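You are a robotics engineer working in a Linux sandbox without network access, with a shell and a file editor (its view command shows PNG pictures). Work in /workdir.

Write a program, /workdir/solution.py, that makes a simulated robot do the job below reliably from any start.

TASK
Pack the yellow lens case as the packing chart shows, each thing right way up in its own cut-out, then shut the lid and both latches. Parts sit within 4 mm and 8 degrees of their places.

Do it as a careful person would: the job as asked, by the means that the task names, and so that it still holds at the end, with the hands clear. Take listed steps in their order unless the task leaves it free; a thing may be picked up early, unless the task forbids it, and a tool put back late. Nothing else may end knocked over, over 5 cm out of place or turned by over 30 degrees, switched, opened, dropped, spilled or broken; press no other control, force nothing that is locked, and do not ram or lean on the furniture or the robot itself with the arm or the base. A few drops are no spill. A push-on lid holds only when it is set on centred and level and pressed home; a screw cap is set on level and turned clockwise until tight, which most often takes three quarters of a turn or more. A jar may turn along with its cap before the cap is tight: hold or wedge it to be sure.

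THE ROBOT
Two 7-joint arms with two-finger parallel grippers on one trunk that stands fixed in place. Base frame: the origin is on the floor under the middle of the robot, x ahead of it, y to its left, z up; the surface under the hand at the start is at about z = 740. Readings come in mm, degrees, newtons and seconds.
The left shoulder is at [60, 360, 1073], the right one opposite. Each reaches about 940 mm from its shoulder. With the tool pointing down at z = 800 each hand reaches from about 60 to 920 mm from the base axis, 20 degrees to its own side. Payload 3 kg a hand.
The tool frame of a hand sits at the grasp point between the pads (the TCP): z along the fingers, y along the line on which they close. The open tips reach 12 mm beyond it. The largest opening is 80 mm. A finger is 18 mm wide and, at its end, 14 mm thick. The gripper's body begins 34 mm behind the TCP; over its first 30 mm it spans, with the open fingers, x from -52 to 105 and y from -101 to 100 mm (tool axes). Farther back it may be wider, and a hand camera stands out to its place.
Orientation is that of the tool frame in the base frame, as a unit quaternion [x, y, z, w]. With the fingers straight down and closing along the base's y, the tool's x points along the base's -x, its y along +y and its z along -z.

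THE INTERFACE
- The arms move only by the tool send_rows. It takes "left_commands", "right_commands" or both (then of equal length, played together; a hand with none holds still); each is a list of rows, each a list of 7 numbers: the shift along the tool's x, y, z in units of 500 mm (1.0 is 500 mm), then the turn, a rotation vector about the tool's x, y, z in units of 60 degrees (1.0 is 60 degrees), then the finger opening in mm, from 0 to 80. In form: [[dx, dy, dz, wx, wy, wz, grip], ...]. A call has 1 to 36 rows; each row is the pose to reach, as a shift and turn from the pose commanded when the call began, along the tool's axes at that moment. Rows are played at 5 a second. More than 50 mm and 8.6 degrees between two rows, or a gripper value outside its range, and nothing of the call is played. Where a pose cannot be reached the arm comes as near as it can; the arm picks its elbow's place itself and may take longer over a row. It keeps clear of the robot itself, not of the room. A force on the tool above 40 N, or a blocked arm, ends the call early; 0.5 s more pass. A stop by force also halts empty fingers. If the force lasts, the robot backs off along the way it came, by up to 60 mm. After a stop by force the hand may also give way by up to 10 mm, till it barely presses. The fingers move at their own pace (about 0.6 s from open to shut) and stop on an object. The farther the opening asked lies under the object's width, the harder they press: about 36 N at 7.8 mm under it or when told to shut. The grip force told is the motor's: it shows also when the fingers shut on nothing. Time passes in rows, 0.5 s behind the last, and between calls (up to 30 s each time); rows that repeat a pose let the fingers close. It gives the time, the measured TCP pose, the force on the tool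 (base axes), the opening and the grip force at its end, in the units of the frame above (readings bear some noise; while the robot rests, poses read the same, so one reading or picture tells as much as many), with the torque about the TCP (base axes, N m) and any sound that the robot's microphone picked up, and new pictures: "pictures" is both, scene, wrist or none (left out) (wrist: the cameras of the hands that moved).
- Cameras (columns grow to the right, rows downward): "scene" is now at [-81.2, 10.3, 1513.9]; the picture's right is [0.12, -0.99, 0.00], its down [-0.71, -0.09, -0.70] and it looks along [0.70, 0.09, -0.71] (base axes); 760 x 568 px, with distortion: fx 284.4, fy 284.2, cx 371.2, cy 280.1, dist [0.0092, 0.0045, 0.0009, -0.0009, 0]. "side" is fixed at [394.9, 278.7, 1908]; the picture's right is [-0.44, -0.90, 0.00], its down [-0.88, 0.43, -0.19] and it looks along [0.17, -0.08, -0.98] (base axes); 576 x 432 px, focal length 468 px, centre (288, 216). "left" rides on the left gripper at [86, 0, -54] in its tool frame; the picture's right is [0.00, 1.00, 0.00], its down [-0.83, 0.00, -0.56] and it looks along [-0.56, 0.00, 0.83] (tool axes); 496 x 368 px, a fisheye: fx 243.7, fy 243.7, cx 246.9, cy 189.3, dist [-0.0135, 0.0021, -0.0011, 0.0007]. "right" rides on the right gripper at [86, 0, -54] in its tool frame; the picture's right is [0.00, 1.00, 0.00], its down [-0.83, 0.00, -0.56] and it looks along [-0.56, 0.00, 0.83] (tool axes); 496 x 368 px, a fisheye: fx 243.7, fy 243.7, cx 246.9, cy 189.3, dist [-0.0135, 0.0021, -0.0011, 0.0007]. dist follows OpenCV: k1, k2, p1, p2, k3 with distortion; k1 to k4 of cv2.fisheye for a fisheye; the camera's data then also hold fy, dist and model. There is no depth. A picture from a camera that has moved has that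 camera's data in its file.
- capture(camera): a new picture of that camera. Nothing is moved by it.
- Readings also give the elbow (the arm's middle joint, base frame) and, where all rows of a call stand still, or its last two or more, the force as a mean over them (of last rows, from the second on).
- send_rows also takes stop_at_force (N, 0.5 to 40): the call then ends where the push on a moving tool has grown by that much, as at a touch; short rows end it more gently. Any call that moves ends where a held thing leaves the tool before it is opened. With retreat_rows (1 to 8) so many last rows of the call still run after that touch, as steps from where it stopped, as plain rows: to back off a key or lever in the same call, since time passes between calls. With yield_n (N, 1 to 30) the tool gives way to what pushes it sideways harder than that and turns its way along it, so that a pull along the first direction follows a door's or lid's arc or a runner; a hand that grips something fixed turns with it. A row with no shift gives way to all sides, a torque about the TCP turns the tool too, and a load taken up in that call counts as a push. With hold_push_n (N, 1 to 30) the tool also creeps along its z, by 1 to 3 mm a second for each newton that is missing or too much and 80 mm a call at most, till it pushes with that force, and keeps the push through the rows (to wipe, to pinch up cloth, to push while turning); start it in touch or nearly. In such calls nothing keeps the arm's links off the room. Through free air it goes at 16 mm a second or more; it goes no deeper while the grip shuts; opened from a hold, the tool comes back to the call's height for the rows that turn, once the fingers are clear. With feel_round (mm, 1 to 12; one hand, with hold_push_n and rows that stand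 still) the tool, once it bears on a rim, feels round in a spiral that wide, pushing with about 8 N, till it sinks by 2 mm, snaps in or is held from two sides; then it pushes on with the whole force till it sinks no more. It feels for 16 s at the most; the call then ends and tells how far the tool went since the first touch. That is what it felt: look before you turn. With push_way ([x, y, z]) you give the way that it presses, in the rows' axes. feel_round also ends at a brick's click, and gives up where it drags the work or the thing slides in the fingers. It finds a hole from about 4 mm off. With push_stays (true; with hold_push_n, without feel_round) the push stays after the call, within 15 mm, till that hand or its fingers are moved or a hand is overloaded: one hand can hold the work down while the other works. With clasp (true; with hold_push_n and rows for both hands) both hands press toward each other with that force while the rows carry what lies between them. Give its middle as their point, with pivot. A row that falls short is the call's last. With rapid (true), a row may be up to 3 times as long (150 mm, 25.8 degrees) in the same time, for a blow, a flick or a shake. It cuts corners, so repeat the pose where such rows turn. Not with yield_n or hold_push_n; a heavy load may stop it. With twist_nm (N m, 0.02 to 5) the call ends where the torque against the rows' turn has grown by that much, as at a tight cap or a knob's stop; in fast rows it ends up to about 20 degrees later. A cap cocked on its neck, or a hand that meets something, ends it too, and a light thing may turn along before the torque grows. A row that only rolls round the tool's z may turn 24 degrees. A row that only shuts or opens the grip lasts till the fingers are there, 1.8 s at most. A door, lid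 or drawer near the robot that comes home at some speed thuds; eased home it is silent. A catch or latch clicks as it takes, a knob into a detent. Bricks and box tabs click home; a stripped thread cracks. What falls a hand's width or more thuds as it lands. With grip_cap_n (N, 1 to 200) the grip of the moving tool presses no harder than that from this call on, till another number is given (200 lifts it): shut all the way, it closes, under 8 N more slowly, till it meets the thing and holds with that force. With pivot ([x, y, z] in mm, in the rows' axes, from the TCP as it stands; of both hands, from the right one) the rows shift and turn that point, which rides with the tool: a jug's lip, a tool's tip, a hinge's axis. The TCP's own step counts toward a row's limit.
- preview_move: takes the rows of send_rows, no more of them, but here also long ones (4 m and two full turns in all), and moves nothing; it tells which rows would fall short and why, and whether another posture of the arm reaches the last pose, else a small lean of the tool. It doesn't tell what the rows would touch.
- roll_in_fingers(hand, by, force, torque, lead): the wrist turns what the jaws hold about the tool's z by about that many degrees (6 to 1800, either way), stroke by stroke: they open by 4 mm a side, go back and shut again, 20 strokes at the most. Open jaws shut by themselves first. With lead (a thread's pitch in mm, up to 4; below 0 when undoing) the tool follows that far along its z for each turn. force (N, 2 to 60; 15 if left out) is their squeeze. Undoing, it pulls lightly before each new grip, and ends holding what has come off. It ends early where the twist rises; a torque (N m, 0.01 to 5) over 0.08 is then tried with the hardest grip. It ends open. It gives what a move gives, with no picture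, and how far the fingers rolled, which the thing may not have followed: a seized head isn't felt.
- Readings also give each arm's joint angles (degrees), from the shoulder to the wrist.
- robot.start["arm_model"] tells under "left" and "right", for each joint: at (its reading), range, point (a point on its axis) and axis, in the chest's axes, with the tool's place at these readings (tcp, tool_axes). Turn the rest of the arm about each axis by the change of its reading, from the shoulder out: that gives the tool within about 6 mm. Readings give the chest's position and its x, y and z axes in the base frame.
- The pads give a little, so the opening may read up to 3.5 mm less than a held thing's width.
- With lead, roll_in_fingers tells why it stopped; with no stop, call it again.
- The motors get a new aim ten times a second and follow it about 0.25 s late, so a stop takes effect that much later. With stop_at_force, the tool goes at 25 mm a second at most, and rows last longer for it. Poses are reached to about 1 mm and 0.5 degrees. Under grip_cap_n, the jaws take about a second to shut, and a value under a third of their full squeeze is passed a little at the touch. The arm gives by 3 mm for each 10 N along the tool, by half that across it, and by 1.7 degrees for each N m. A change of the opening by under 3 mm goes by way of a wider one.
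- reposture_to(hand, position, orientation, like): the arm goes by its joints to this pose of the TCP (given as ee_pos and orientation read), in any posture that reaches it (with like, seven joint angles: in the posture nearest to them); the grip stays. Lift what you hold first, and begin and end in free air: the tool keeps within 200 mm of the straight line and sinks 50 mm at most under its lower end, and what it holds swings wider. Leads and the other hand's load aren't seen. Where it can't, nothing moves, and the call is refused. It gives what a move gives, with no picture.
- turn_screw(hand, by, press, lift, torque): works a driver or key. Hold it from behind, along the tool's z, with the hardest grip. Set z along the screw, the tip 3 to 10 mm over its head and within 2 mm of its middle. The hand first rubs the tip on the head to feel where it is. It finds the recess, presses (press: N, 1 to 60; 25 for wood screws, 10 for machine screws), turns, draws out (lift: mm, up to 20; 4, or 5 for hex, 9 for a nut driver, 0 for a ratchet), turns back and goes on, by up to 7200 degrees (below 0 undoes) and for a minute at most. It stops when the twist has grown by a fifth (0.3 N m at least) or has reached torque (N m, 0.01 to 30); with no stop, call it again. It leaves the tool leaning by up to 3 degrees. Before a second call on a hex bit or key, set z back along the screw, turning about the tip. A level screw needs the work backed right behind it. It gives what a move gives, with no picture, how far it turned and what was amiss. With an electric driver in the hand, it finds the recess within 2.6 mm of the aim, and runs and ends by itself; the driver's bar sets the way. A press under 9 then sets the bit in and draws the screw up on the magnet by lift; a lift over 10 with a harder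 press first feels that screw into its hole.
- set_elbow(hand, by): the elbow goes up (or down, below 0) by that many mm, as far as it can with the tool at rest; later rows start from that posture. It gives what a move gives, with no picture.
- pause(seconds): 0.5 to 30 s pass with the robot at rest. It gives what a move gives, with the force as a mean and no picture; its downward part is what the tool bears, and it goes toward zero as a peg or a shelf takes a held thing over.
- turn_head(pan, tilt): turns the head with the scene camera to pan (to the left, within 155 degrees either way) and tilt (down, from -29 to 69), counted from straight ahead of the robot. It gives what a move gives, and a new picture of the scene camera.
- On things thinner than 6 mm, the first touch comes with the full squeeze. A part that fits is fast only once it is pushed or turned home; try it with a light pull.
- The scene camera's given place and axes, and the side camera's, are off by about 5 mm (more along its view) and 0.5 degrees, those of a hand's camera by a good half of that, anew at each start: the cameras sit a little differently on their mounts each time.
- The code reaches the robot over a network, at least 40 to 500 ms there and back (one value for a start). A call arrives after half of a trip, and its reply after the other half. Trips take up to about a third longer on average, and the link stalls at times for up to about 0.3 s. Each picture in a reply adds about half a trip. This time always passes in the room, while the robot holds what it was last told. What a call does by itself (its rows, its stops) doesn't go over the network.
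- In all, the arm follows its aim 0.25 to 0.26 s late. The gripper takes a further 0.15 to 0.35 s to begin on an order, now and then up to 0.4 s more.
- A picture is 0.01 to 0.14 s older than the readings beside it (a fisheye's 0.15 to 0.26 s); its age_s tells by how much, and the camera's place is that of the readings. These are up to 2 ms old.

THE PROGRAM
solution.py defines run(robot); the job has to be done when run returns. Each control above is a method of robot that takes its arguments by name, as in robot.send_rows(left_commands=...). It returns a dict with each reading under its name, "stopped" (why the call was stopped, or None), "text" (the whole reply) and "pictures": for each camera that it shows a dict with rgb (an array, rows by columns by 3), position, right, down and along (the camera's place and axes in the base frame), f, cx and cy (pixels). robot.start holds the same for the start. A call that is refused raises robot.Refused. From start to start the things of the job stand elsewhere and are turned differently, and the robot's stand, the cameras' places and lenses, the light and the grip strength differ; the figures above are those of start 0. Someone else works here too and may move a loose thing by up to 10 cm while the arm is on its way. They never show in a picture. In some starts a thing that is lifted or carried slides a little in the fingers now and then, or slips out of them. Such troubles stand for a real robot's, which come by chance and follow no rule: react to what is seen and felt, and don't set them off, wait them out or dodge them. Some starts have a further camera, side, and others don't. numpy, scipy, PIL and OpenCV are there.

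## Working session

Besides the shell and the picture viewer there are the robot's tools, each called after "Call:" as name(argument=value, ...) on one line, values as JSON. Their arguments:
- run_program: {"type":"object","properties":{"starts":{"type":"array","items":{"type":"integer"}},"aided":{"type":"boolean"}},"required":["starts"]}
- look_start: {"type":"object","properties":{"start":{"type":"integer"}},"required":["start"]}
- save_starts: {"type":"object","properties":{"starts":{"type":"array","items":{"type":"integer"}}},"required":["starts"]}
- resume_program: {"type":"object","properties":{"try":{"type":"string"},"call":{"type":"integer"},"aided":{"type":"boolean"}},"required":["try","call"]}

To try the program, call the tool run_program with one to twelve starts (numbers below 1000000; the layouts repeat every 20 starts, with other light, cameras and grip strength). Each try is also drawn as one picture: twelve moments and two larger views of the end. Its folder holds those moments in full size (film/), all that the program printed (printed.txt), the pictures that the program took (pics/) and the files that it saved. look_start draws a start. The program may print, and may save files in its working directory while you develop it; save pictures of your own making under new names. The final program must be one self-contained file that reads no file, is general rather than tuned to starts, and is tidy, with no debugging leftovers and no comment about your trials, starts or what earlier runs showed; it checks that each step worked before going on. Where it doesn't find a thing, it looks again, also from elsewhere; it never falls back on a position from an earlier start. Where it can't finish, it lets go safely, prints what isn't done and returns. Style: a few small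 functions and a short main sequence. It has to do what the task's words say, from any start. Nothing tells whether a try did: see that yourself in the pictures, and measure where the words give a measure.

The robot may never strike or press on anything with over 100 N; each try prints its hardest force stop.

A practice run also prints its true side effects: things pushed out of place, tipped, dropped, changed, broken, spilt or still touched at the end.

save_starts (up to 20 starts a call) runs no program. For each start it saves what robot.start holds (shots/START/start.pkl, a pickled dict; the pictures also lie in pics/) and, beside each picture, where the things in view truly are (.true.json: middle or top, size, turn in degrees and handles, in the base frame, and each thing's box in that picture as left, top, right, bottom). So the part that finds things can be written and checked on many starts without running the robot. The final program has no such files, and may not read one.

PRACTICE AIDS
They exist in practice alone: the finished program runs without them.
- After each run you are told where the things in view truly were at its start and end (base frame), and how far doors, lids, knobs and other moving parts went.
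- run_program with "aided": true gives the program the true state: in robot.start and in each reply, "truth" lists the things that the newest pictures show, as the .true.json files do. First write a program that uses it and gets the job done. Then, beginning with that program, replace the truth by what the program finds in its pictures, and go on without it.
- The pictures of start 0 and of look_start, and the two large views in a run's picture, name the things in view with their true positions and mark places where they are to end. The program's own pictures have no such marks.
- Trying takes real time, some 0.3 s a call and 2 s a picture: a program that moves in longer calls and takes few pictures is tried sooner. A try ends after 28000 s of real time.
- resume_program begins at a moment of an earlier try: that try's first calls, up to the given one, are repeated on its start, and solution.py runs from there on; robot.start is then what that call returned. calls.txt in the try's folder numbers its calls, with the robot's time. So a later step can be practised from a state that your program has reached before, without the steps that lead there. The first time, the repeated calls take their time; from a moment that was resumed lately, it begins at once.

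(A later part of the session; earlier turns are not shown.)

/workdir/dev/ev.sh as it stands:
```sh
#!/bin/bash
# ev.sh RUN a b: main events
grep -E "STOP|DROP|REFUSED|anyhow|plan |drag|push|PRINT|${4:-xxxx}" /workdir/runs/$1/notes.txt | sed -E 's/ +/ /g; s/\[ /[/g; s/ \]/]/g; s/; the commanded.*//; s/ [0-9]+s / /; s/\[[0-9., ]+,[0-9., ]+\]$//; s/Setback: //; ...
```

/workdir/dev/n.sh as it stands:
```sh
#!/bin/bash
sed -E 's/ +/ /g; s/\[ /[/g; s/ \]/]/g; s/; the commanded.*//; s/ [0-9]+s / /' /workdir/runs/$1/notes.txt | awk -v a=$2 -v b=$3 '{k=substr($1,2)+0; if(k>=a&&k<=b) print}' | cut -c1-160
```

Call:
run_program(starts=[119,120,121,122,123,124,125,126,127,128,129,130])

```text
start 119: the program ran to its end; ended at 1494 s after 681 calls; force stops 0; side effects: none; picture: runs/022_start119/film.png
truly, at the start (base frame, mm): wide lens middle [630.0, -196.0, 770.0], turned -140.0 degrees; portrait lens middle [719.0, 540.0, 778.0], turned 18.0 degrees; fisheye lens middle [619.0, 270.0, 765.0], turned 23.0 degrees; air blower middle [686.0, -427.0, 783.0], turned -17.0 degrees; flash unit middle [462.0, 49.0, 777.0], turned 106.0 degrees; orange battery middle [552.0, -193.0, 767.0], turned -9.0 degrees; orange battery middle [435.0, 263.0, 767.0], turned -91.0 degrees; filter wallet middle [540.0, 488.0, 769.0], turned -65.0 degrees; card holder middle [774.0, -95.0, 763.0], turned 52.0 degrees; lens brush middle [772.0, 149.0, 751.0], turned -30.0 degrees; lens case lid middle [763.0, 48.0, 898.0], turned to 100.0 degrees (shut 0.0, open 100.0); right lens case latch middle [481.0, -37.0, 776.0], turned to 70.0 degrees (shut 0.0, open 70.0); yellow lens case middle [607.0, 48.0, 772.0], turned -90.0 degrees; left lens case latch middle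 [481.0, 133.0, 776.0], turned to 70.0 degrees (shut 0.0, open 70.0)
truly, at the end (base frame, mm): wide lens middle [656.0, 141.0, 800.0], turned -160.0 degrees; portrait lens middle [656.0, 66.0, 794.0], turned 57.0 degrees; air blower middle [657.0, -57.0, 793.0], turned 1.0 degrees; flash unit middle [570.0, 138.0, 795.0], turned 91.0 degrees; orange battery middle [592.0, 38.0, 799.0], turned -90.0 degrees; orange battery middle [591.0, 80.0, 799.0], turned -90.0 degrees; filter wallet middle [598.0, -34.0, 797.0], turned -90.0 degrees; card holder middle [550.0, -40.0, 801.0], turned 90.0 degrees; right lens case latch middle [505.0, -39.0, 800.0], turned to 0.0 degrees (shut 0.0, open 70.0); left lens case latch middle [504.0, 131.0, 800.0], turned to 0.0 degrees (shut 0.0, open 70.0)
truly, parts that move: lens case lid turns from 0 (shut) to 100 (open) degrees: 100 at the start, -0 to 100 on the way, -0 at the end; right lens case latch turns from 0 (shut) to 70 (open) degrees: 70 at the start, 0 to 70 on the way, 0 at the end; left lens case latch turns from 0 (shut) to 70 (open) degrees: 70 at the start, 0 to 70 on the way, 0 at the end
The case is packed, and its lid and both latches are shut.

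start 120: the program ran to its end; ended at 638 s after 348 calls; force stops 0; side effects: none; picture: runs/022_start120/film.png
truly, at the start (base frame, mm): wide lens middle [764.0, -128.0, 770.0], turned 77.0 degrees; portrait lens middle [822.0, 296.0, 778.0], turned -19.0 degrees; fisheye lens middle [716.0, 316.0, 765.0], turned 21.0 degrees; air blower middle [718.0, -215.0, 783.0], turned 171.0 degrees; flash unit middle [530.0, -131.0, 777.0], turned -6.0 degrees; orange battery middle [618.0, -97.0, 767.0], turned 17.0 degrees; orange battery middle [539.0, 421.0, 767.0], turned -142.0 degrees; filter wallet middle [838.0, 462.0, 769.0], turned -143.0 degrees; card holder middle [728.0, -325.0, 763.0], turned -157.0 degrees; lens brush middle [726.0, 520.0, 751.0], turned -56.0 degrees; right lens case latch middle [531.0, 13.0, 776.0], turned to 70.0 degrees (shut 0.0, open 70.0); left lens case latch middle [531.0, 183.0, 776.0], turned to 70.0 degrees (shut 0.0, open 70.0); lens case lid middle [813.0, 98.0, 898.0], turned to 100.0 degrees (shut 0.0, open 100.0); yellow lens case middle [657.0, 98.0, 772.0], turned -90.0 degrees
truly, at the end (base frame, mm): wide lens middle [708.0, 193.0, 800.0], turned 60.0 degrees; portrait lens middle [707.0, 117.0, 794.0], turned 12.0 degrees; fisheye lens middle [708.0, 50.0, 801.0], turned 24.0 degrees; air blower middle [707.0, -6.0, 793.0], turned 163.0 degrees; flash unit middle [622.0, 191.0, 795.0], turned 90.0 degrees; orange battery middle [642.0, 91.0, 799.0], turned -90.0 degrees; filter wallet middle [649.0, 19.0, 797.0], turned 90.0 degrees; card holder middle [600.0, 13.0, 801.0], turned -90.0 degrees; lens brush middle [593.0, 105.0, 801.0], turned -90.0 degrees
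truly, parts that move: right lens case latch turns from 0 (shut) to 70 (open) degrees: 70 at the start, 0 to 70 on the way, 0 at the end; left lens case latch turns from 0 (shut) to 70 (open) degrees: 70 at the start, 0 to 70 on the way, 0 at the end; lens case lid turns from 0 (shut) to 100 (open) degrees: 100 at the start, -0 to 100 on the way, -0 at the end
The case is packed, and its lid and both latches are shut.

start 121: the program ran to its end; ended at 716 s after 386 calls; force stops 0; side effects: none; picture: runs/022_start121/film.png
truly, at the start (base frame, mm): wide lens middle [592.0, -267.0, 770.0], turned -110.0 degrees; portrait lens middle [718.0, 237.0, 778.0], turned 50.0 degrees; fisheye lens middle [501.0, 174.0, 765.0], turned 68.0 degrees; air blower middle [552.0, -370.0, 783.0], turned -106.0 degrees; flash unit middle [724.0, -276.0, 777.0], turned 63.0 degrees; orange battery middle [426.0, -220.0, 767.0], turned -12.0 degrees; orange battery middle [577.0, 197.0, 767.0], turned -2.0 degrees; filter wallet middle [433.0, 238.0, 769.0], turned -173.0 degrees; card holder middle [470.0, -347.0, 763.0], turned 76.0 degrees; lens brush middle [398.0, 88.0, 751.0], turned -38.0 degrees; right lens case latch middle [431.0, -137.0, 776.0], turned to 70.0 degrees (shut 0.0, open 70.0); lens case lid middle [713.0, -52.0, 898.0], turned to 100.0 degrees (shut 0.0, open 100.0); left lens case latch middle [431.0, 33.0, 776.0], turned to 70.0 degrees (shut 0.0, open 70.0); yellow lens case middle [557.0, -52.0, 772.0], turned -90.0 degrees
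truly, at the end (base frame, mm): wide lens middle [607.0, 41.0, 800.0], turned -131.0 degrees; portrait lens middle [607.0, -35.0, 794.0], turned 82.0 degrees; fisheye lens middle [607.0, -101.0, 801.0], turned 99.0 degrees; air blower middle [606.0, -158.0, 793.0], turned -93.0 degrees; flash unit middle [521.0, 39.0, 795.0], turned 90.0 degrees; orange battery middle [542.0, -61.0, 799.0], turned -90.0 degrees; orange battery middle [541.0, -19.0, 799.0], turned -90.0 degrees; filter wallet middle [548.0, -133.0, 797.0], turned 90.0 degrees; card holder middle [500.0, -139.0, 801.0], turned 90.0 degrees; lens brush middle [492.0, -47.0, 801.0], turned -90.0 degrees; left lens case latch middle [455.0, 33.0, 800.0], turned to 0.0 degrees (shut 0.0, open 70.0); right lens case latch middle [455.0, -137.0, 800.0], turned to 0.0 degrees (shut 0.0, open 70.0)
truly, parts that move: right lens case latch turns from 0 (shut) to 70 (open) degrees: 70 at the start, 0 to 70 on the way, 0 at the end; lens case lid turns from 0 (shut) to 100 (open) degrees: 100 at the start, -0 to 100 on the way, -0 at the end; left lens case latch turns from 0 (shut) to 70 (open) degrees: 70 at the start, 0 to 70 on the way, 0 at the end
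The case is packed, and its lid and both latches are shut.

start 122: the program ran to its end; ended at 1462 s after 755 calls; force stops 0; side effects: none; picture: runs/022_start122/film.png
truly, at the start (base frame, mm): wide lens middle [748.0, -164.0, 770.0], turned 132.0 degrees; portrait lens middle [558.0, 338.0, 778.0], turned -106.0 degrees; fisheye lens middle [446.0, 218.0, 765.0], turned -3.0 degrees; air blower middle [430.0, -546.0, 783.0], turned 173.0 degrees; flash unit middle [358.0, -191.0, 777.0], turned -12.0 degrees; orange battery middle [519.0, -503.0, 767.0], turned -137.0 degrees; orange battery middle [354.0, 130.0, 767.0], turned -102.0 degrees; filter wallet middle [489.0, 417.0, 769.0], turned 5.0 degrees; card holder middle [453.0, -264.0, 763.0], turned -20.0 degrees; lens brush middle [455.0, 333.0, 751.0], turned 173.0 degrees; packing chart middle [814.0, 220.0, 873.0], turned -93.0 degrees; lens case lid middle [663.0, -52.0, 898.0], turned to 100.0 degrees (shut 0.0, open 100.0); right lens case latch middle [381.0, -137.0, 776.0], turned to 70.0 degrees (shut 0.0, open 70.0); yellow lens case middle [507.0, -52.0, 772.0], turned -90.0 degrees
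truly, at the end (base frame, mm): wide lens middle [558.0, 42.0, 800.0], turned -34.0 degrees; portrait lens middle [558.0, -33.0, 794.0], turned 20.0 degrees; fisheye lens middle [556.0, -98.0, 801.0], turned 21.0 degrees; air blower middle [555.0, -157.0, 793.0], turned -147.0 degrees; flash unit middle [473.0, 41.0, 795.0], turned 90.0 degrees; orange battery middle [492.0, -58.0, 799.0], turned -90.0 degrees; orange battery middle [491.0, -16.0, 799.0], turned -90.0 degrees; filter wallet middle [497.0, -130.0, 797.0], turned -91.0 degrees; card holder middle [447.0, -136.0, 801.0], turned 90.0 degrees; lens brush middle [441.0, -43.0, 801.0], turned 89.0 degrees; left lens case latch middle [405.0, 35.0, 800.0], turned to 0.0 degrees (shut 0.0, open 70.0); right lens case latch middle [404.0, -135.0, 800.0], turned to 0.1 degrees (shut 0.0, open 70.0)
truly, parts that move: lens case lid turns from 0 (shut) to 100 (open) degrees: 100 at the start, -0 to 100 on the way, -0 at the end; right lens case latch turns from 0 (shut) to 70 (open) degrees: 70 at the start, 0.1 to 70 on the way, 0.1 at the end; left lens case latch turns from 0 (shut) to 70 (open) degrees: 70 at the start, 0 to 70 on the way, 0 at the end
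The case is packed, and its lid and both latches are shut.

start 123: the program ran to its end; ended at 1033 s after 493 calls; force stops 0; side effects: none; picture: runs/022_start123/film.png
truly, at the start (base frame, mm): wide lens middle [682.0, -26.0, 770.0], turned -138.0 degrees; portrait lens middle [606.0, 591.0, 778.0], turned 76.0 degrees; fisheye lens middle [522.0, 311.0, 765.0], turned -9.0 degrees; air blower middle [725.0, -146.0, 783.0], turned -49.0 degrees; flash unit middle [571.0, -155.0, 777.0], turned 149.0 degrees; orange battery middle [619.0, -305.0, 767.0], turned -52.0 degrees; orange battery middle [456.0, 298.0, 767.0], turned 54.0 degrees; filter wallet middle [663.0, 360.0, 769.0], turned 134.0 degrees; card holder middle [398.0, -198.0, 763.0], turned 102.0 degrees; lens brush middle [353.0, 439.0, 751.0], turned -114.0 degrees; lens case lid middle [663.0, 98.0, 898.0], turned to 100.0 degrees (shut 0.0, open 100.0); left lens case latch middle [381.0, 183.0, 776.0], turned to 70.0 degrees (shut 0.0, open 70.0); yellow lens case middle [507.0, 98.0, 772.0], turned -90.0 degrees; right lens case latch middle [381.0, 13.0, 776.0], turned to 70.0 degrees (shut 0.0, open 70.0); packing chart middle [833.0, 420.0, 873.0], turned -89.0 degrees
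truly, at the end (base frame, mm): wide lens middle [556.0, 191.0, 800.0], turned -85.0 degrees; portrait lens middle [555.0, 115.0, 794.0], turned 34.0 degrees; fisheye lens middle [557.0, 49.0, 801.0], turned -3.0 degrees; air blower middle [557.0, -8.0, 793.0], turned -65.0 degrees; flash unit middle [470.0, 189.0, 795.0], turned -90.0 degrees; orange battery middle [490.0, 89.0, 799.0], turned -90.0 degrees; orange battery middle [489.0, 131.0, 799.0], turned 90.0 degrees; filter wallet middle [496.0, 17.0, 797.0], turned 90.0 degrees; card holder middle [448.0, 11.0, 801.0], turned 90.0 degrees; lens brush middle [440.0, 103.0, 801.0], turned 90.0 degrees; right lens case latch middle [404.0, 13.0, 800.0], turned to 0.0 degrees (shut 0.0, open 70.0); left lens case latch middle [404.0, 183.0, 800.0], turned to 0.0 degrees (shut 0.0, open 70.0)
truly, parts that move: lens case lid turns from 0 (shut) to 100 (open) degrees: 100 at the start, -0 to 100 on the way, -0 at the end; left lens case latch turns from 0 (shut) to 70 (open) degrees: 70 at the start, 0 to 70 on the way, 0 at the end; right lens case latch turns from 0 (shut) to 70 (open) degrees: 70 at the start, 0 to 70 on the way, 0 at the end
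The case is packed, and its lid and both latches are shut.

start 124: the program ran to its end; ended at 1000 s after 524 calls; force stops 0; side effects: none; picture: runs/022_start124/film.png
truly, at the start (base frame, mm): wide lens middle [562.0, -255.0, 770.0], turned -73.0 degrees; portrait lens middle [646.0, 423.0, 778.0], turned -75.0 degrees; fisheye lens middle [429.0, 208.0, 765.0], turned 38.0 degrees; air blower middle [792.0, -311.0, 783.0], turned -37.0 degrees; flash unit middle [414.0, -525.0, 777.0], turned 62.0 degrees; orange battery middle [335.0, -287.0, 767.0], turned -180.0 degrees; orange battery middle [604.0, 195.0, 767.0], turned 6.0 degrees; filter wallet middle [654.0, 307.0, 769.0], turned 173.0 degrees; card holder middle [424.0, -287.0, 763.0], turned -16.0 degrees; lens brush middle [515.0, 262.0, 751.0], turned -61.0 degrees; lens case lid middle [663.0, -52.0, 898.0], turned to 100.0 degrees (shut 0.0, open 100.0); packing chart middle [832.0, 229.0, 873.0], turned -90.0 degrees; right lens case latch middle [381.0, -137.0, 776.0], turned to 70.0 degrees (shut 0.0, open 70.0); yellow lens case middle [507.0, -52.0, 772.0], turned -90.0 degrees; left lens case latch middle [381.0, 33.0, 776.0], turned to 70.0 degrees (shut 0.0, open 70.0)
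truly, at the end (base frame, mm): wide lens middle [557.0, 41.0, 800.0], turned -110.0 degrees; portrait lens middle [556.0, -35.0, 794.0], turned -61.0 degrees; fisheye lens middle [556.0, -101.0, 801.0], turned 68.0 degrees; air blower middle [556.0, -157.0, 793.0], turned -95.0 degrees; flash unit middle [471.0, 40.0, 795.0], turned 89.0 degrees; orange battery middle [490.0, -60.0, 799.0], turned 89.0 degrees; orange battery middle [491.0, -18.0, 799.0], turned 89.0 degrees; filter wallet middle [496.0, -132.0, 797.0], turned 89.0 degrees; card holder middle [448.0, -138.0, 801.0], turned 89.0 degrees; lens brush middle [442.0, -46.0, 801.0], turned -91.0 degrees; left lens case latch middle [405.0, 34.0, 800.0], turned to 0.0 degrees (shut 0.0, open 70.0); right lens case latch middle [403.0, -136.0, 800.0], turned to 0.0 degrees (shut 0.0, open 70.0)
truly, parts that move: lens case lid turns from 0 (shut) to 100 (open) degrees: 100 at the start, -0 to 100 on the way, -0 at the end; right lens case latch turns from 0 (shut) to 70 (open) degrees: 70 at the start, -0 to 70 on the way, 0 at the end; left lens case latch turns from 0 (shut) to 70 (open) degrees: 70 at the start, 0 to 70 on the way, 0 at the end
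The case is packed, and its lid and both latches are shut.

start 125: the program ran to its end; ended at 762 s after 462 calls; force stops 0; side effects: none; picture: runs/022_start125/film.png
truly, at the start (base frame, mm): wide lens middle [788.0, -37.0, 770.0], turned 156.0 degrees; portrait lens middle [688.0, 506.0, 778.0], turned -141.0 degrees; fisheye lens middle [520.0, 372.0, 765.0], turned -40.0 degrees; air blower middle [699.0, -303.0, 783.0], turned 36.0 degrees; flash unit middle [487.0, -191.0, 777.0], turned 30.0 degrees; orange battery middle [406.0, -285.0, 767.0], turned -33.0 degrees; orange battery middle [730.0, 242.0, 767.0], turned 116.0 degrees; filter wallet middle [497.0, 522.0, 769.0], turned 134.0 degrees; card holder middle [639.0, -181.0, 763.0], turned -176.0 degrees; lens brush middle [419.0, 355.0, 751.0], turned 75.0 degrees; left lens case latch middle [431.0, 183.0, 776.0], turned to 70.0 degrees (shut 0.0, open 70.0); yellow lens case middle [557.0, 98.0, 772.0], turned -90.0 degrees; lens case lid middle [713.0, 98.0, 898.0], turned to 100.0 degrees (shut 0.0, open 100.0); right lens case latch middle [431.0, 13.0, 776.0], turned to 70.0 degrees (shut 0.0, open 70.0)
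truly, at the end (base frame, mm): wide lens middle [608.0, 193.0, 800.0], turned 27.0 degrees; portrait lens middle [608.0, 117.0, 794.0], turned -137.0 degrees; fisheye lens middle [607.0, 50.0, 801.0], turned -35.0 degrees; air blower middle [606.0, -7.0, 793.0], turned 37.0 degrees; flash unit middle [522.0, 190.0, 795.0], turned 90.0 degrees; orange battery middle [542.0, 133.0, 799.0], turned -90.0 degrees; orange battery middle [541.0, 91.0, 799.0], turned 89.0 degrees; filter wallet middle [547.0, 19.0, 797.0], turned 90.0 degrees; card holder middle [499.0, 13.0, 801.0], turned -91.0 degrees; lens brush middle [492.0, 106.0, 801.0], turned -90.0 degrees; left lens case latch middle [455.0, 184.0, 800.0], turned to 0.0 degrees (shut 0.0, open 70.0); right lens case latch middle [455.0, 14.0, 800.0], turned to 0.2 degrees (shut 0.0, open 70.0)
truly, parts that move: left lens case latch turns from 0 (shut) to 70 (open) degrees: 70 at the start, -0 to 70 on the way, 0 at the end; lens case lid turns from 0 (shut) to 100 (open) degrees: 100 at the start, -0 to 100 on the way, -0 at the end; right lens case latch turns from 0 (shut) to 70 (open) degrees: 70 at the start, 0.2 to 70 on the way, 0.2 at the end
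The case is packed, and its lid and both latches are shut.

start 126: the program ran to its end; ended at 560 s after 326 calls; force stops 0; side effects: none; picture: runs/022_start126/film.png
truly, at the start (base frame, mm): wide lens middle [642.0, -220.0, 770.0], turned -17.0 degrees; portrait lens middle [574.0, 366.0, 778.0], turned -156.0 degrees; fisheye lens middle [431.0, 239.0, 765.0], turned 82.0 degrees; air blower middle [619.0, -354.0, 783.0], turned 177.0 degrees; flash unit middle [509.0, -234.0, 777.0], turned 20.0 degrees; orange battery middle [686.0, -435.0, 767.0], turned -97.0 degrees; orange battery middle [738.0, 465.0, 767.0], turned 119.0 degrees; filter wallet middle [617.0, 291.0, 769.0], turned 136.0 degrees; card holder middle [497.0, -315.0, 763.0], turned 53.0 degrees; lens brush middle [531.0, 262.0, 751.0], turned -56.0 degrees; left lens case latch middle [431.0, 133.0, 776.0], turned to 70.0 degrees (shut 0.0, open 70.0); lens case lid middle [713.0, 48.0, 898.0], turned to 100.0 degrees (shut 0.0, open 100.0); yellow lens case middle [557.0, 48.0, 772.0], turned -90.0 degrees; right lens case latch middle [431.0, -37.0, 776.0], turned to 70.0 degrees (shut 0.0, open 70.0)
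truly, at the end (base frame, mm): wide lens middle [606.0, 142.0, 800.0], turned -37.0 degrees; portrait lens middle [608.0, 65.0, 794.0], turned -136.0 degrees; fisheye lens middle [606.0, -1.0, 801.0], turned -99.0 degrees; air blower middle [606.0, -58.0, 793.0], turned -170.0 degrees; flash unit middle [520.0, 139.0, 795.0], turned 90.0 degrees; orange battery middle [541.0, 81.0, 799.0], turned 90.0 degrees; filter wallet middle [546.0, -32.0, 797.0], turned 90.0 degrees; card holder middle [499.0, -39.0, 801.0], turned 90.0 degrees; lens brush middle [491.0, 54.0, 801.0], turned -90.0 degrees; right lens case latch middle [454.0, -38.0, 800.0], turned to 0.1 degrees (shut 0.0, open 70.0); left lens case latch middle [454.0, 132.0, 800.0], turned to 0.0 degrees (shut 0.0, open 70.0)
truly, parts that move: left lens case latch turns from 0 (shut) to 70 (open) degrees: 70 at the start, -0 to 70 on the way, 0 at the end; lens case lid turns from 0 (shut) to 100 (open) degrees: 100 at the start, -0 to 100 on the way, -0 at the end; right lens case latch turns from 0 (shut) to 70 (open) degrees: 70 at the start, 0.1 to 70 on the way, 0.1 at the end
The case is packed, and its lid and both latches are shut.

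start 127: the program ran to its end; ended at 782 s after 397 calls; force stops 0; side effects: none; picture: runs/022_start127/film.png
truly, at the start (base frame, mm): wide lens middle [826.0, -238.0, 770.0], turned 12.0 degrees; portrait lens middle [724.0, 450.0, 778.0], turned -154.0 degrees; fisheye lens middle [707.0, 318.0, 765.0], turned -105.0 degrees; air blower middle [600.0, -274.0, 783.0], turned 143.0 degrees; flash unit middle [519.0, -205.0, 777.0], turned 17.0 degrees; orange battery middle [669.0, -301.0, 767.0], turned 65.0 degrees; orange battery middle [533.0, 223.0, 767.0], turned 165.0 degrees; filter wallet middle [556.0, 337.0, 769.0], turned -177.0 degrees; card holder middle [521.0, -467.0, 763.0], turned 45.0 degrees; lens brush middle [527.0, 420.0, 751.0], turned -91.0 degrees; left lens case latch middle [531.0, 83.0, 776.0], turned to 70.0 degrees (shut 0.0, open 70.0); lens case lid middle [813.0, -2.0, 898.0], turned to 100.0 degrees (shut 0.0, open 100.0); right lens case latch middle [531.0, -87.0, 776.0], turned to 70.0 degrees (shut 0.0, open 70.0); yellow lens case middle [657.0, -2.0, 772.0], turned -90.0 degrees; packing chart middle [919.0, 312.0, 873.0], turned -99.0 degrees
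truly, at the end (base frame, mm): wide lens middle [708.0, 91.0, 800.0], turned -104.0 degrees; portrait lens middle [708.0, 17.0, 794.0], turned -146.0 degrees; fisheye lens middle [707.0, -51.0, 801.0], turned -77.0 degrees; air blower middle [706.0, -107.0, 793.0], turned 167.0 degrees; flash unit middle [621.0, 90.0, 795.0], turned 90.0 degrees; orange battery middle [641.0, -10.0, 799.0], turned 90.0 degrees; orange battery middle [641.0, 33.0, 799.0], turned -90.0 degrees; filter wallet middle [647.0, -82.0, 797.0], turned 90.0 degrees; card holder middle [598.0, -88.0, 801.0], turned 89.0 degrees; lens brush middle [591.0, 4.0, 801.0], turned -91.0 degrees; right lens case latch middle [554.0, -86.0, 800.0], turned to 0.0 degrees (shut 0.0, open 70.0)
truly, parts that move: left lens case latch turns from 0 (shut) to 70 (open) degrees: 70 at the start, -0 to 70 on the way, 0 at the end; lens case lid turns from 0 (shut) to 100 (open) degrees: 100 at the start, -0 to 100 on the way, -0 at the end; right lens case latch turns from 0 (shut) to 70 (open) degrees: 70 at the start, 0 to 70 on the way, 0 at the end
The case is packed, and its lid and both latches are shut.

start 128: the program ran to its end; ended at 913 s after 421 calls; force stops 0; side effects: none; picture: runs/022_start128/film.png
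truly, at the start (base frame, mm): wide lens middle [783.0, -193.0, 770.0], turned -98.0 degrees; portrait lens middle [593.0, 335.0, 778.0], turned 35.0 degrees; fisheye lens middle [625.0, 227.0, 765.0], turned -65.0 degrees; air blower middle [471.0, -369.0, 783.0], turned -17.0 degrees; flash unit middle [527.0, -198.0, 777.0], turned 30.0 degrees; orange battery middle [634.0, -320.0, 767.0], turned -121.0 degrees; orange battery middle [720.0, 454.0, 767.0], turned -102.0 degrees; filter wallet middle [454.0, 166.0, 769.0], turned -134.0 degrees; card holder middle [902.0, -257.0, 763.0], turned 135.0 degrees; lens brush middle [497.0, 327.0, 751.0], turned 46.0 degrees; right lens case latch middle [481.0, -87.0, 776.0], turned to 70.0 degrees (shut 0.0, open 70.0); lens case lid middle [763.0, -2.0, 898.0], turned to 100.0 degrees (shut 0.0, open 100.0); left lens case latch middle [481.0, 83.0, 776.0], turned to 70.0 degrees (shut 0.0, open 70.0); yellow lens case middle [607.0, -2.0, 772.0], turned -90.0 degrees
truly, at the end (base frame, mm): wide lens middle [657.0, 93.0, 800.0], turned 127.0 degrees; portrait lens middle [657.0, 17.0, 794.0], turned 60.0 degrees; fisheye lens middle [656.0, -50.0, 801.0], turned -55.0 degrees; air blower middle [655.0, -107.0, 793.0], turned -8.0 degrees; flash unit middle [572.0, 91.0, 795.0], turned 90.0 degrees; orange battery middle [591.0, -8.0, 799.0], turned -90.0 degrees; orange battery middle [591.0, 34.0, 799.0], turned -90.0 degrees; filter wallet middle [596.0, -81.0, 797.0], turned -91.0 degrees; card holder middle [548.0, -86.0, 801.0], turned -91.0 degrees; lens brush middle [541.0, 5.0, 801.0], turned -91.0 degrees; left lens case latch middle [505.0, 85.0, 800.0], turned to 0.0 degrees (shut 0.0, open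 70.0); right lens case latch middle [504.0, -85.0, 800.0], turned to 0.2 degrees (shut 0.0, open 70.0)
truly, parts that move: right lens case latch turns from 0 (shut) to 70 (open) degrees: 70 at the start, 0.2 to 70 on the way, 0.2 at the end; lens case lid turns from 0 (shut) to 100 (open) degrees: 100 at the start, -0 to 100 on the way, -0 at the end; left lens case latch turns from 0 (shut) to 70 (open) degrees: 70 at the start, 0 to 70 on the way, 0 at the end
The case is packed, and its lid and both latches are shut.

start 129: the program ran to its end; ended at 1257 s after 590 calls; force stops 2, the hardest at 58 N; side effects: none; picture: runs/022_start129/film.png
truly, at the start (base frame, mm): wide lens middle [700.0, -287.0, 770.0], turned 175.0 degrees; portrait lens middle [727.0, 426.0, 778.0], turned 109.0 degrees; fisheye lens middle [755.0, 252.0, 765.0], turned -126.0 degrees; air blower middle [794.0, -394.0, 783.0], turned 80.0 degrees; flash unit middle [609.0, -346.0, 777.0], turned -168.0 degrees; orange battery middle [599.0, -260.0, 767.0], turned 80.0 degrees; orange battery middle [587.0, 339.0, 767.0], turned 147.0 degrees; filter wallet middle [648.0, 471.0, 769.0], turned 95.0 degrees; card holder middle [538.0, -239.0, 763.0], turned 73.0 degrees; lens brush middle [599.0, 287.0, 751.0], turned 6.0 degrees; left lens case latch middle [531.0, 133.0, 776.0], turned to 70.0 degrees (shut 0.0, open 70.0); right lens case latch middle [531.0, -37.0, 776.0], turned to 70.0 degrees (shut 0.0, open 70.0); lens case lid middle [813.0, 48.0, 898.0], turned to 100.0 degrees (shut 0.0, open 100.0); yellow lens case middle [657.0, 48.0, 772.0], turned -90.0 degrees
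truly, at the end (base frame, mm): wide lens middle [707.0, 143.0, 800.0], turned -173.0 degrees; portrait lens middle [707.0, 65.0, 794.0], turned 120.0 degrees; fisheye lens middle [708.0, 0.0, 801.0], turned -101.0 degrees; air blower middle [707.0, -56.0, 793.0], turned 95.0 degrees; flash unit middle [623.0, 140.0, 795.0], turned -90.0 degrees; orange battery middle [642.0, 41.0, 799.0], turned 90.0 degrees; orange battery middle [641.0, 83.0, 799.0], turned 90.0 degrees; filter wallet middle [647.0, -31.0, 797.0], turned 90.0 degrees; card holder middle [599.0, -37.0, 801.0], turned 89.0 degrees; lens brush middle [591.0, 54.0, 801.0], turned -90.0 degrees; left lens case latch middle [556.0, 134.0, 800.0], turned to 0.0 degrees (shut 0.0, open 70.0)
truly, parts that move: left lens case latch turns from 0 (shut) to 70 (open) degrees: 70 at the start, 0 to 70 on the way, 0 at the end; right lens case latch turns from 0 (shut) to 70 (open) degrees: 70 at the start, -0 to 70 on the way, 0 at the end; lens case lid turns from 0 (shut) to 100 (open) degrees: 100 at the start, -0 to 100 on the way, -0 at the end
The case is packed, and its lid and both latches are shut.

start 130: the program ran to its end; ended at 613 s after 354 calls; force stops 0; side effects: none; picture: runs/022_start130/film.png
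truly, at the start (base frame, mm): wide lens middle [862.0, -145.0, 770.0], turned -1.0 degrees; portrait lens middle [762.0, 397.0, 778.0], turned 106.0 degrees; fisheye lens middle [628.0, 373.0, 765.0], turned -41.0 degrees; air blower middle [641.0, -283.0, 783.0], turned 151.0 degrees; flash unit middle [838.0, -302.0, 777.0], turned 39.0 degrees; orange battery middle [621.0, -170.0, 767.0], turned -77.0 degrees; orange battery middle [609.0, 519.0, 767.0], turned -34.0 degrees; filter wallet middle [776.0, 295.0, 769.0], turned -21.0 degrees; card holder middle [511.0, -63.0, 763.0], turned -87.0 degrees; lens brush middle [763.0, 566.0, 751.0], turned -171.0 degrees; left lens case latch middle [531.0, 183.0, 776.0], turned to 70.0 degrees (shut 0.0, open 70.0); yellow lens case middle [657.0, 98.0, 772.0], turned -90.0 degrees; lens case lid middle [813.0, 98.0, 898.0], turned to 100.0 degrees (shut 0.0, open 100.0); right lens case latch middle [531.0, 13.0, 776.0], turned to 70.0 degrees (shut 0.0, open 70.0)
truly, at the end (base frame, mm): wide lens middle [708.0, 193.0, 800.0], turned -5.0 degrees; portrait lens middle [707.0, 116.0, 794.0], turned 124.0 degrees; fisheye lens middle [707.0, 51.0, 801.0], turned -38.0 degrees; air blower middle [706.0, -7.0, 793.0], turned 154.0 degrees; flash unit middle [622.0, 191.0, 795.0], turned 90.0 degrees; orange battery middle [642.0, 133.0, 799.0], turned -90.0 degrees; orange battery middle [641.0, 91.0, 799.0], turned -90.0 degrees; filter wallet middle [648.0, 19.0, 797.0], turned 90.0 degrees; card holder middle [599.0, 13.0, 801.0], turned -90.0 degrees; lens brush middle [592.0, 105.0, 801.0], turned 90.0 degrees; left lens case latch middle [555.0, 184.0, 800.0], turned to 0.0 degrees (shut 0.0, open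 70.0)
truly, parts that move: left lens case latch turns from 0 (shut) to 70 (open) degrees: 70 at the start, 0 to 70 on the way, 0 at the end; lens case lid turns from 0 (shut) to 100 (open) degrees: 100 at the start, 0 to 100 on the way, -0 at the end; right lens case latch turns from 0 (shut) to 70 (open) degrees: 70 at the start, 0 to 70 on the way, 0 at the end
The case is packed, and its lid and both latches are shut.
```

```bash
cd /workdir; cp -r src /tmp/src_022; for s in $(seq 119 130); do echo "== $s"; grep -E "STOP|REFUSED|PRINT|eased|thud|drag" runs/022_start$s/notes.txt | sed -E 's/ +/ /g' | cut -c1-170; done
```

```text
== 119
#75 170s PRINT Setback: the fisheye lens is not where it was.
#282 605s STOP stopped in row 7 (left hand): the held thing left the tool; the commanded pose is now the measured one
#292 630s PRINT Setback: the left arm stopped: stopped in row 7 (left hand): the held thing left the tool; the commanded pose is now the measured one.
#374 808s heard: thud
#374 808s STOP stopped (left hand): the held thing left the tool; the commanded pose is now the measured one
#381 829s PRINT Setback: the left arm stopped: stopped (left hand): the held thing left the tool; the commanded pose is now the measured one.
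#470 1053s PRINT Setback: the lens brush did not come to rest in its place.
#491 1095s PRINT Setback: the lens brush did not come to rest in its place.
#512 1142s PRINT Setback: the lens brush did not come to rest in its place.
#648 1426s eased 87.89 [3.2, 0.9, -0.6] True
#681 1494s PRINT The case is packed, and its lid and both latches are shut.
== 120
#315 579s eased 88.73 [0.0, 1.1, -0.2] True
#348 638s PRINT The case is packed, and its lid and both latches are shut.
== 121
#212 389s heard: thud
#212 389s STOP stopped (left hand): the held thing left the tool; the commanded pose is now the measured one
#212 389s PRINT Setback: the left arm stopped: stopped (left hand): the held thing left the tool; the commanded pose is now the measured one.
#354 659s eased 88.40 [3.4, 0.6, -0.4] True
#378 701s STOP stopped in row 1 (left hand): the held thing left the tool; the commanded pose is now the measured one
#386 716s PRINT The case is packed, and its lid and both latches are shut.
== 122
#55 121s STOP stopped in row 7 (right hand): the held thing left the tool; the commanded pose is now the measured one
#55 121s PRINT Setback: the right arm stopped: stopped in row 7 (right hand): the held thing left the tool; the commanded pose is now the measured one.
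#147 296s heard: thud
#148 297s STOP stopped (left hand): the held thing left the tool; the commanded pose is now the measured one
#148 297s PRINT Setback: the left arm stopped: stopped (left hand): the held thing left the tool; the commanded pose is now the measured one.
#220 474s PRINT Setback: the portrait lens did not come to rest in its place.
#458 877s heard: thud
#458 877s STOP stopped (left hand): the held thing left the tool; the commanded pose is now the measured one
#458 877s PRINT Setback: the left arm stopped: stopped (left hand): the held thing left the tool; the commanded pose is now the measured one.
#494 950s STOP stopped in row 7 (left hand): the held thing left the tool; the commanded pose is now the measured one
#494 950s PRINT Setback: the left arm stopped: stopped in row 7 (left hand): the held thing left the tool; the commanded pose is now the measured one.
#533 1030s heard: thud
#533 1030s STOP stopped in row 7 (left hand): the held thing left the tool; the commanded pose is now the measured one
#533 1030s PRINT Setback: the left arm stopped: stopped in row 7 (left hand): the held thing left the tool; the commanded pose is now the measured one.
#574 1112s STOP stopped in row 7 (left hand): the held thing left the tool; the commanded pose is now the measured one
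#574 1112s PRINT Setback: the left arm stopped: stopped in row 7 (left hand): the held thing left the tool; the commanded pose is now the measured one.
#638 1236s STOP stopped in row 7 (left hand): the held thing left the tool; the commanded pose is now the measured one
#638 1236s PRINT Setback: the left arm stopped: stopped in row 7 (left hand): the held thing left the tool; the commanded pose is now the measured one.
#717 1392s eased 87.86 [1.2, 0.7, -0.4] True
#755 1462s PRINT The case is packed, and its lid and both latches are shut.
== 123
#103 220s STOP stopped in row 7 (left hand): the held thing left the tool; the commanded pose is now the measured one
#103 220s PRINT Setback: the left arm stopped: stopped in row 7 (left hand): the held thing left the tool; the commanded pose is now the measured one.
#260 538s heard: thud
#261 540s STOP stopped (right hand): the held thing left the tool; the commanded pose is now the measured one
#261 540s PRINT Setback: the right arm stopped: stopped (right hand): the held thing left the tool; the commanded pose is now the measured one.
#466 980s eased 88.05 [4.0, -0.7, -1.0] True
#493 1033s PRINT The case is packed, and its lid and both latches are shut.
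== 124
#178 310s STOP stopped in row 7 (right hand): the held thing left the tool; the commanded pose is now the measured one
#178 310s PRINT Setback: the right arm stopped: stopped in row 7 (right hand): the held thing left the tool; the commanded pose is now the measured one.
#243 482s heard: thud
#244 483s STOP stopped in row 3 (right hand): the held thing left the tool; the commanded pose is now the measured one
#244 483s PRINT Setback: the card holder did not come down freely.
#289 570s heard: thud
#289 570s STOP stopped (right hand): the held thing left the tool; the commanded pose is now the measured one
#289 570s PRINT Setback: the right arm stopped: stopped (right hand): the held thing left the tool; the commanded pose is now the measured one.
#491 942s eased 87.35 [3.9, -0.8, -0.7] True
#524 1000s PRINT The case is packed, and its lid and both latches are shut.
== 125
#123 215s PRINT Setback: the wide lens is not where it was.
#429 706s eased 87.90 [3.8, -1.3, -0.6] True
#462 762s PRINT The case is packed, and its lid and both latches are shut.
== 126
#294 504s eased 88.02 [2.2, -0.9, -0.9] True
#326 560s PRINT The case is packed, and its lid and both latches are shut.
== 127
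#123 255s PRINT Setback: the wide lens is not where it was.
#365 719s eased 88.20 [4.1, -0.8, -1.4] True
#397 782s PRINT The case is packed, and its lid and both latches are shut.
== 128
#117 272s PRINT Setback: the wide lens is not where it was.
#389 841s eased 88.07 [4.0, -0.4, -0.5] True
#421 913s PRINT The case is packed, and its lid and both latches are shut.
== 129
#177 328s STOP stopped in row 7 (left hand): the held thing left the tool; the commanded pose is now the measured one
#177 328s PRINT Setback: the left arm stopped: stopped in row 7 (left hand): the held thing left the tool; the commanded pose is now the measured one.
#260 471s heard: thud
#260 471s STOP stopped (left hand): the held thing left the tool; the commanded pose is now the measured one
#260 471s PRINT Setback: the left arm stopped: stopped (left hand): the held thing left the tool; the commanded pose is now the measured one.
#331 649s drag lens brush [-55.8 139.2 0. ]
#342 708s STOP stopped in row 28 (left hand): the force on the tool passed its limit at 40 N (the readings are from after the stop); the commanded pose is now the measure
#373 758s drag lens brush [ 49.7 141.5 0. ]
#436 951s PRINT Setback: the lens brush is not where it was.
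#437 953s STOP stopped in row 4 (left hand): the force on the tool passed its limit at 58 N (the readings are from after the stop); the commanded pose is now the measured
#558 1200s eased 87.74 [2.6, 0.4, -0.5] True
#590 1257s PRINT The case is packed, and its lid and both latches are shut.
== 130
#321 556s eased 87.89 [3.5, -4.2, -2.5] True
#354 612s PRINT The case is packed, and its lid and both latches are shut.
```

```bash
cd /workdir; dev/n.sh 022_start129 255 470 | grep -v -E "follow|^#[0-9]+ case|seated" | head -60; cat dev/calls.py
```

```text
#255 near lens brush 0.75 [0.3 0.1 0.] False 0.26
#257 near lens brush 0.77 [0.3 -0.2 0.] False 0.28
#258 width 15.60 16.00
#260 heard: thud
#260 STOP stopped (left hand): the held thing left the tool
#260 PRINT Setback: the left arm stopped: stopped (left hand): the held thing left the tool
#279 anyhow lens brush 0.71 [-68.6 152.7 11.] [-0. -0. 1.] [0.71, 0.0, 0.7, 0.46, 0.0, 0.64]
#279 top [0.76, 0.32, 0.66, 0.0]
#288 anyhow lens brush 0.66 [-68.2 152.8 11.] [-0. 0. 1.] [0.66, 0.17, 0.66, 0.38, 0.3, 0.66]
#288 top [0.75, 0.59, 0.8, 0.52]
#288 plan battery c6 right w20 pick[y-10 t0 o42 n2 c3] place[y0 t0 o26 n2 c3] 0 
#296 near battery 0.89 [-1. -0.1 0.] False 0.22
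#298 near battery 0.91 [-0. 0. 0.] False 0.29
#299 width 19.50 20.00
#304 held battery 0.91 [-0.1 1. 0.5] [0.2 -0. -0.3] 0.91 0.90
#306 in 31.80 32.00 31.36 True
#309 plan flash unit c2 right w34 pick[y12 t0 o56 n2 c0] place[y89 t0 o40 n2 c2] 0 
#315 near flash unit 0.78 [-1.1 0.5 -0.] False 0.27
#317 near flash unit 0.71 [-0.4 0.1 -0.] False 0.35
#318 width 33.70 34.00
#325 held flash unit 0.82 [0.1 0.1 -0.2] [-0.3 0.1 0.1] 0.82 0.90
#327 in 57.99 18.00 17.16 True
#328 felt 17.94 [-1.8 -2.1]
#331 drag lens brush [-55.8 139.2 0.]
#342 STOP stopped in row 28 (left hand): the force on the tool passed its limit at 40 N (the readings are from after the stop)
#364 anyhow lens brush 0.77 [-75.3 158.1 8.] [0.1 -1. -0.] [0.71, 0.12, 0.71, 0.77]
#364 top [0.61, 0.95, 0.81, 0.96]
#373 anyhow lens brush 0.70 [-75.3 158.4 10.1] [-0.1 1. -0.1] [0.55, 0.19, 0.55, 0.67, 0.19, 0.7]
#373 top [0.82, 0.98, 0.6, 0.97]
#373 drag lens brush [49.7 141.5 0.]
#399 anyhow lens brush 0.87 [-24.3 297.2 8.] [-0. 1. -0.] [0.76, 0.22, 0.76, 0.87]
#399 top [0.78, 0.95, 0.54, 0.97]
#408 anyhow lens brush 0.77 [-24.2 297.3 8.] [-0.1 1. -0.] [0.55, 0.18, 0.56, 0.77]
#408 top [0.81, 0.98, 0.63, 0.98]
#408 plan lens brush c22 left w22 pick[y2 t30 o44 n2 c4] place[y-135 t-59 o28 n2 c4] 9 0.00
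#414 near lens brush 0.83 [0.3 0.9 0.] False 0.44
#416 near lens brush 0.79 [-0.2 0.1 0.] False 0.60
#417 width 21.00 22.00
#425 held lens brush 0.78 [0.6 -0.2 -0.3] [0.1 0.1 -0.] 0.78 0.77
#427 in 0.74 0.00 0.20 True
#430 stands 0.86
#430 plan lens brush c35 left w16 pick[y154 t-44 o38 n3 c25] place[y0 t44 o22 n2 c3] 8 1.00
#436 near lens brush 0.74 [-0.4 0.7 0.] True 0.61
#436 PRINT Setback: the lens brush is not where it was.
#437 STOP stopped in row 4 (left hand): the force on the tool passed its limit at 58 N (the readings are from after the stop)
#459 anyhow lens brush 0.90 [-20.3 281.2 48.] [0.7 -0.7 -0.] [0.16, 0.9, 0.16, 0.17]
#459 top [0.79, 0.96, 0.69, 0.97]
#468 anyhow lens brush 0.90 [-20. 281.2 48.] [0.7 -0.7 -0.] [0.13, 0.9, 0.13, 0.13]
#468 top [0.77, 0.96, 0.62, 0.95]
#468 plan lens brush c11 left w16 pick[y-45 t30 o38 n2 c2] place[y0 t29 o22 n2 c1] 9 0.00
"""calls.py RUN a b [q]: poses in the case's frame"""
import pickle,sys,numpy as np
from scipy.spatial.transform import Rotation as R
np.set_printoptions(precision=0,suppress=True,linewidth=200)
L=pickle.load(open('/workdir/runs/'+sys.argv[1]+'/log.pkl','rb')); a=int(sys.argv[2]); b=int(sys.argv[3])
for i,(n,kw,r) in enumerate(L):
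    if a<=i<=b:
        h=kw.get('hand') or ('left' if 'left_commands' in kw else 'right')
        if n!='capture':
            c=np.array(r['state']['table'])[:3,3] if r.get('state') and r['state']['table'] else 0
            m=R.from_quat(r[h+'_orientation']).as_matrix()
            print(i,n[:4],h[0],{k:v for k,v in kw.items() if k in('stop_at_force','hold_push_n')} or '',r[h+'_ee_pos']-c,'y%.0f t%.0f'%(np.degrees(np.arctan2(-m[0,1],m[1,1])),np.degrees(np.arctan2(m[2,0],-m[2,2]))),'F',np.array(r[h+'_ft_force']),'w%.0f'%r[h+'_grip_width'],*(['q',np.array(r[h+'_joint angles'])] if len(sys.argv)>4 else []),(r['stopped'] or '')[:40])
        else: print(i,n)
```

```bash
cd /workdir; dev/ev.sh 022_start122 0 800 "width|held|near"| grep -v PRINT | head -120
```

```text
#43 plan air blower c12 right w42 pick[y-11 t0 o64 n2 c3] place[y29 t0 o48 n2 c9] 0 
#51 near air blower 0.88 [0 0.4 0.] False 0.24
#53 near air blower 0.89 [0 0. 0.] False 0.31
#54 width 40.30 42.00
#55 STOP row 7 (right hand): the held thing left the tool
#77 anyhow air blower 0.87 [-84 -501.9 43.] [-0. 0. 1.] 
#89 anyhow air blower 0.88 [-83 -501.3 43.] [-0. -0. 1.] 
#89 plan air blower c13 right w42 pick[y-7 t0 o64 n2 c2] place[y29 t0 o48 n2 c9] 0 
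#95 near air blower 0.88 [-0. -0 0.] False 0.24
#97 near air blower 0.89 [0 0.2 0.] False 0.30
#99 width 40.40 42.00
#105 held air blower 0.86 [-0 0.5 -0.1] [-0. -0. 0.] 0.86 0.86
#111 plan fisheye lens c7 left w45 pick[y-35 t0 o67 n2 c3] place[y-15 t0 o51 n2 c4] 0 
#119 near fisheye lens 0.86 [0 -0.5 0.] False 0.27
#121 near fisheye lens 0.63 [0 0.4 0.] False 0.30
#122 width 44.20 45.00
#128 held fisheye lens 0.77 [-0 0.2 0.3] [-0.1 -0.1 -0.] 0.77 0.79
#136 plan portrait lens c6 left w50 pick[y-23 t0 o72 n2 c0] place[y0 t0 o56 n2 c6] 0 
#142 near portrait lens 0.53 [0 0.1 0.] False 0.25
#144 near portrait lens 0.57 [0 0.3 0.] False 0.31
#145 width 49.40 50.00
#148 STOP stopped (left hand): the held thing left the tool
#167 anyhow portrait lens 0.65 [-38 194.8 25.] [-0.2 -1. 0.] 
#176 anyhow portrait lens 0.75 [-38 194.5 25.] [-0.2 -1. -0.] 
#176 plan portrait lens c17 left w50 pick[y79 t29 o72 n2 c5] place[y-90 t30 o56 n2 c2] 8 0.00
#182 near portrait lens 0.65 [0 0.5 0.] False 0.33
#184 near portrait lens 0.44 [-1 0.1 0.] False 0.32
#185 width 48.90 50.00
#192 held portrait lens 0.39 [-0 0.1 -0.7] [-0.1 -0. -0.1] 0.39 0.44
#197 plan portrait lens c38 left w50 pick[y-109 t-29 o72 n2 c19] place[y-135 t59 o56 n2 c9] 0 
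#203 near portrait lens 0.42 [0 1. 0.] False 0.21
#205 near portrait lens 0.51 [-0. 0 0.] False 0.24
#206 width 51.00 50.00
#214 held portrait lens 0.44 [0. 0 -0.] [-0.1 0. -0.] 0.44 0.43
#222 held portrait lens 0.44 [-1 -1.3 1.9] [1.6 -1.3 0.] 0.07 0.44
#241 held portrait lens 0.48 [-0 -0.2 -0.7] [0.1 -0.1 -0.] 0.48 0.48
#268 anyhow portrait lens 0.75 [-41. 226 38.] [0. -0. 1.] 
#277 anyhow portrait lens 0.76 [-40 226.6 38.] [-0. 0. 1.] 
#277 plan wide lens c17 right w56 pick[y-59 t29 o78 n2 c7] place[y134 t29 o62 n2 c4] 0 
#289 near wide lens 0.76 [0 0.2 0.] False 0.26
#291 near wide lens 0.66 [-0 -0.3 0.] False 0.33
#292 width 54.70 56.00
#307 held wide lens 0.68 [-0. -0 0.8] [0.2 -0. -0.] 0.68 0.70
#312 plan card holder c10 right w14 pick[y-19 t10 o36 n2 c4] place[y89 t9 o20 n2 c4] 0 
#320 near card holder 0.91 [0 0.1 -0.] False 0.17
#322 near card holder 0.94 [0 0.1 0.] False 0.20
#323 width 13.60 14.00
#328 held card holder 0.90 [-0 0.2 0.7] [0. -0. -0.3] 0.90 0.90
#337 plan filter wallet c5 left w18 pick[y4 t0 o40 n2 c3] place[y-90 t0 o24 n2 c2] 0 
#345 near filter wallet 0.94 [-0 0.7 0.] False 0.15
#347 near filter wallet 0.95 [-0 -0.3 0.] False 0.18
#348 width 17.90 18.00
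#355 held filter wallet 0.80 [0 0.2 0.3] [0. 0. -0.1] 0.80 0.80
#361 plan lens brush c13 left w16 pick[y-6 t9 o38 n2 c2] place[y-90 t10 o22 n2 c9] 0 
#367 near lens brush 0.75 [0 0. 0.] False 0.26
#369 near lens brush 0.77 [-0 0.2 0.] False 0.31
#371 width 15.30 16.00
#377 held lens brush 0.73 [0 0.3 0.3] [0. 0. -0.2] 0.73 0.73
#383 plan battery c7 left w20 pick[y-9 t10 o42 n2 c2] place[y0 t10 o26 n2 c3] 0 
#388 near battery 0.88 [-0 0. 0.] False 0.21
#390 near battery 0.86 [-0 -0.2 0.] False 0.29
#391 width 19.70 20.00
#396 held battery 0.87 [-0 0.1 1.3] [-0.1 0. 0.] 0.87 0.88
#401 plan battery c6 right w20 pick[y-48 t0 o42 n2 c2] place[y0 t0 o26 n2 c3] 0 
#409 near battery 0.90 [-1 0.7 0.] False 0.22
#411 near battery 0.92 [0 0.6 0.] False 0.29
#412 width 19.70 20.00
#418 held battery 0.90 [-0 0.6 1.4] [-0. 0. -0.1] 0.90 0.92
#424 plan flash unit c18 right w34 pick[y-11 t9 o56 n2 c5] place[y89 t9 o40 n2 c2] 0 
#429 near flash unit 0.78 [0 0. 0.] False 0.25
#431 near flash unit 0.70 [0 -0.2 -0.] False 0.34
#432 width 34.00 34.00
#437 held flash unit 0.70 [0 0. -0.4] [-0. 0.1 0.] 0.70 0.86
#443 plan portrait lens c8 left w50 pick[y-46 t0 o72 n2 c1] place[y0 t0 o56 n2 c6] 0 
#452 near portrait lens 0.65 [0 -0.1 0.] False 0.25
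#454 near portrait lens 0.56 [-0 0.1 0.] False 0.31
#455 width 49.50 50.00
#458 STOP stopped (left hand): the held thing left the tool
#477 anyhow portrait lens 0.85 [-24 268.3 25.] [0. 1. -0.] 
#486 anyhow portrait lens 0.82 [-25 268.7 25.] [0. 1. -0.] 
#486 plan portrait lens c18 left w50 pick[y-91 t-15 o72 n2 c6] place[y0 t75 o56 n2 c2] 6 1.00
#490 near portrait lens 0.46 [1. -0 0.] False 0.24
#492 near portrait lens 0.41 [0 0.9 0.] False 0.24
#493 width 49.60 50.00
#494 STOP row 7 (left hand): the held thing left the tool
#515 anyhow portrait lens 0.82 [1 293.7 25.] [0.1 1. -0.] 
#524 anyhow portrait lens 0.78 [1 294. 25.] [0.1 1. -0.] 
#524 plan portrait lens c16 left w50 pick[y-98 t-15 o72 n2 c5] place[y0 t75 o56 n2 c2] 6 1.00
#528 near portrait lens 0.46 [-0. -0 0.] False 0.24
#530 near portrait lens 0.46 [-1 1.4 0.] False 0.24
#532 width 49.00 50.00
#533 STOP row 7 (left hand): the held thing left the tool
#555 anyhow portrait lens 0.88 [7 330. 25.] [0.2 1. -0.] 
#565 anyhow portrait lens 0.74 [7 330.1 25.] [0.2 1. -0.] 
#565 plan portrait lens c16 left w50 pick[y-99 t-15 o72 n2 c5] place[y0 t75 o56 n2 c2] 6 1.00
#569 near portrait lens 0.43 [0 -1.4 0.] False 0.24
#571 near portrait lens 0.51 [1 1.5 0.] False 0.25
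#573 width 49.60 50.00
#574 STOP row 7 (left hand): the held thing left the tool
#596 anyhow portrait lens 0.83 [8 330.3 25.] [0.2 1. -0.] 
#606 anyhow portrait lens 0.81 [8 330.1 25.] [0.2 1. -0.] 
#606 plan portrait lens c15 left w50 pick[y-99 t-15 o72 n2 c5] place[y0 t75 o56 n2 c2] 6 1.00
#610 near portrait lens 0.48 [0 0. 0.] False 0.24
#612 near portrait lens 0.54 [1 0.5 0.] False 0.25
#613 width 49.00 50.00
#621 held portrait lens 0.77 [0 0.4 0.2] [-0.2 0.5 -0.] 0.77 0.80
#626 plan portrait lens c12 left w50 pick[y-45 t0 o72 n2 c3] place[y0 t0 o56 n2 c6] 0 
#633 near portrait lens 0.64 [0 0.4 0.] False 0.25
#635 near portrait lens 0.57 [0 -0.8 0.] False 0.31
#637 width 48.90 50.00
#638 STOP row 7 (left hand): the held thing left the tool
#658 anyhow portrait lens 0.81 [-90 290.1 38.] [0. 0. 1.] 
#667 anyhow portrait lens 0.80 [-91. 290 38.] [-0. 0. 1.] 
#667 plan portrait lens c14 left w50 pick[y-23 t29 o72 n2 c2] place[y-150 t29 o56 n2 c5] 0 
#672 near portrait lens 0.64 [0. 0 0.] False 0.18
#674 near portrait lens 0.63 [0 0.3 0.] False 0.25
#675 width 49.10 50.00
#684 held portrait lens 0.65 [0 0.3 1.5] [-0.2 0.4 0.] 0.65 0.56
```

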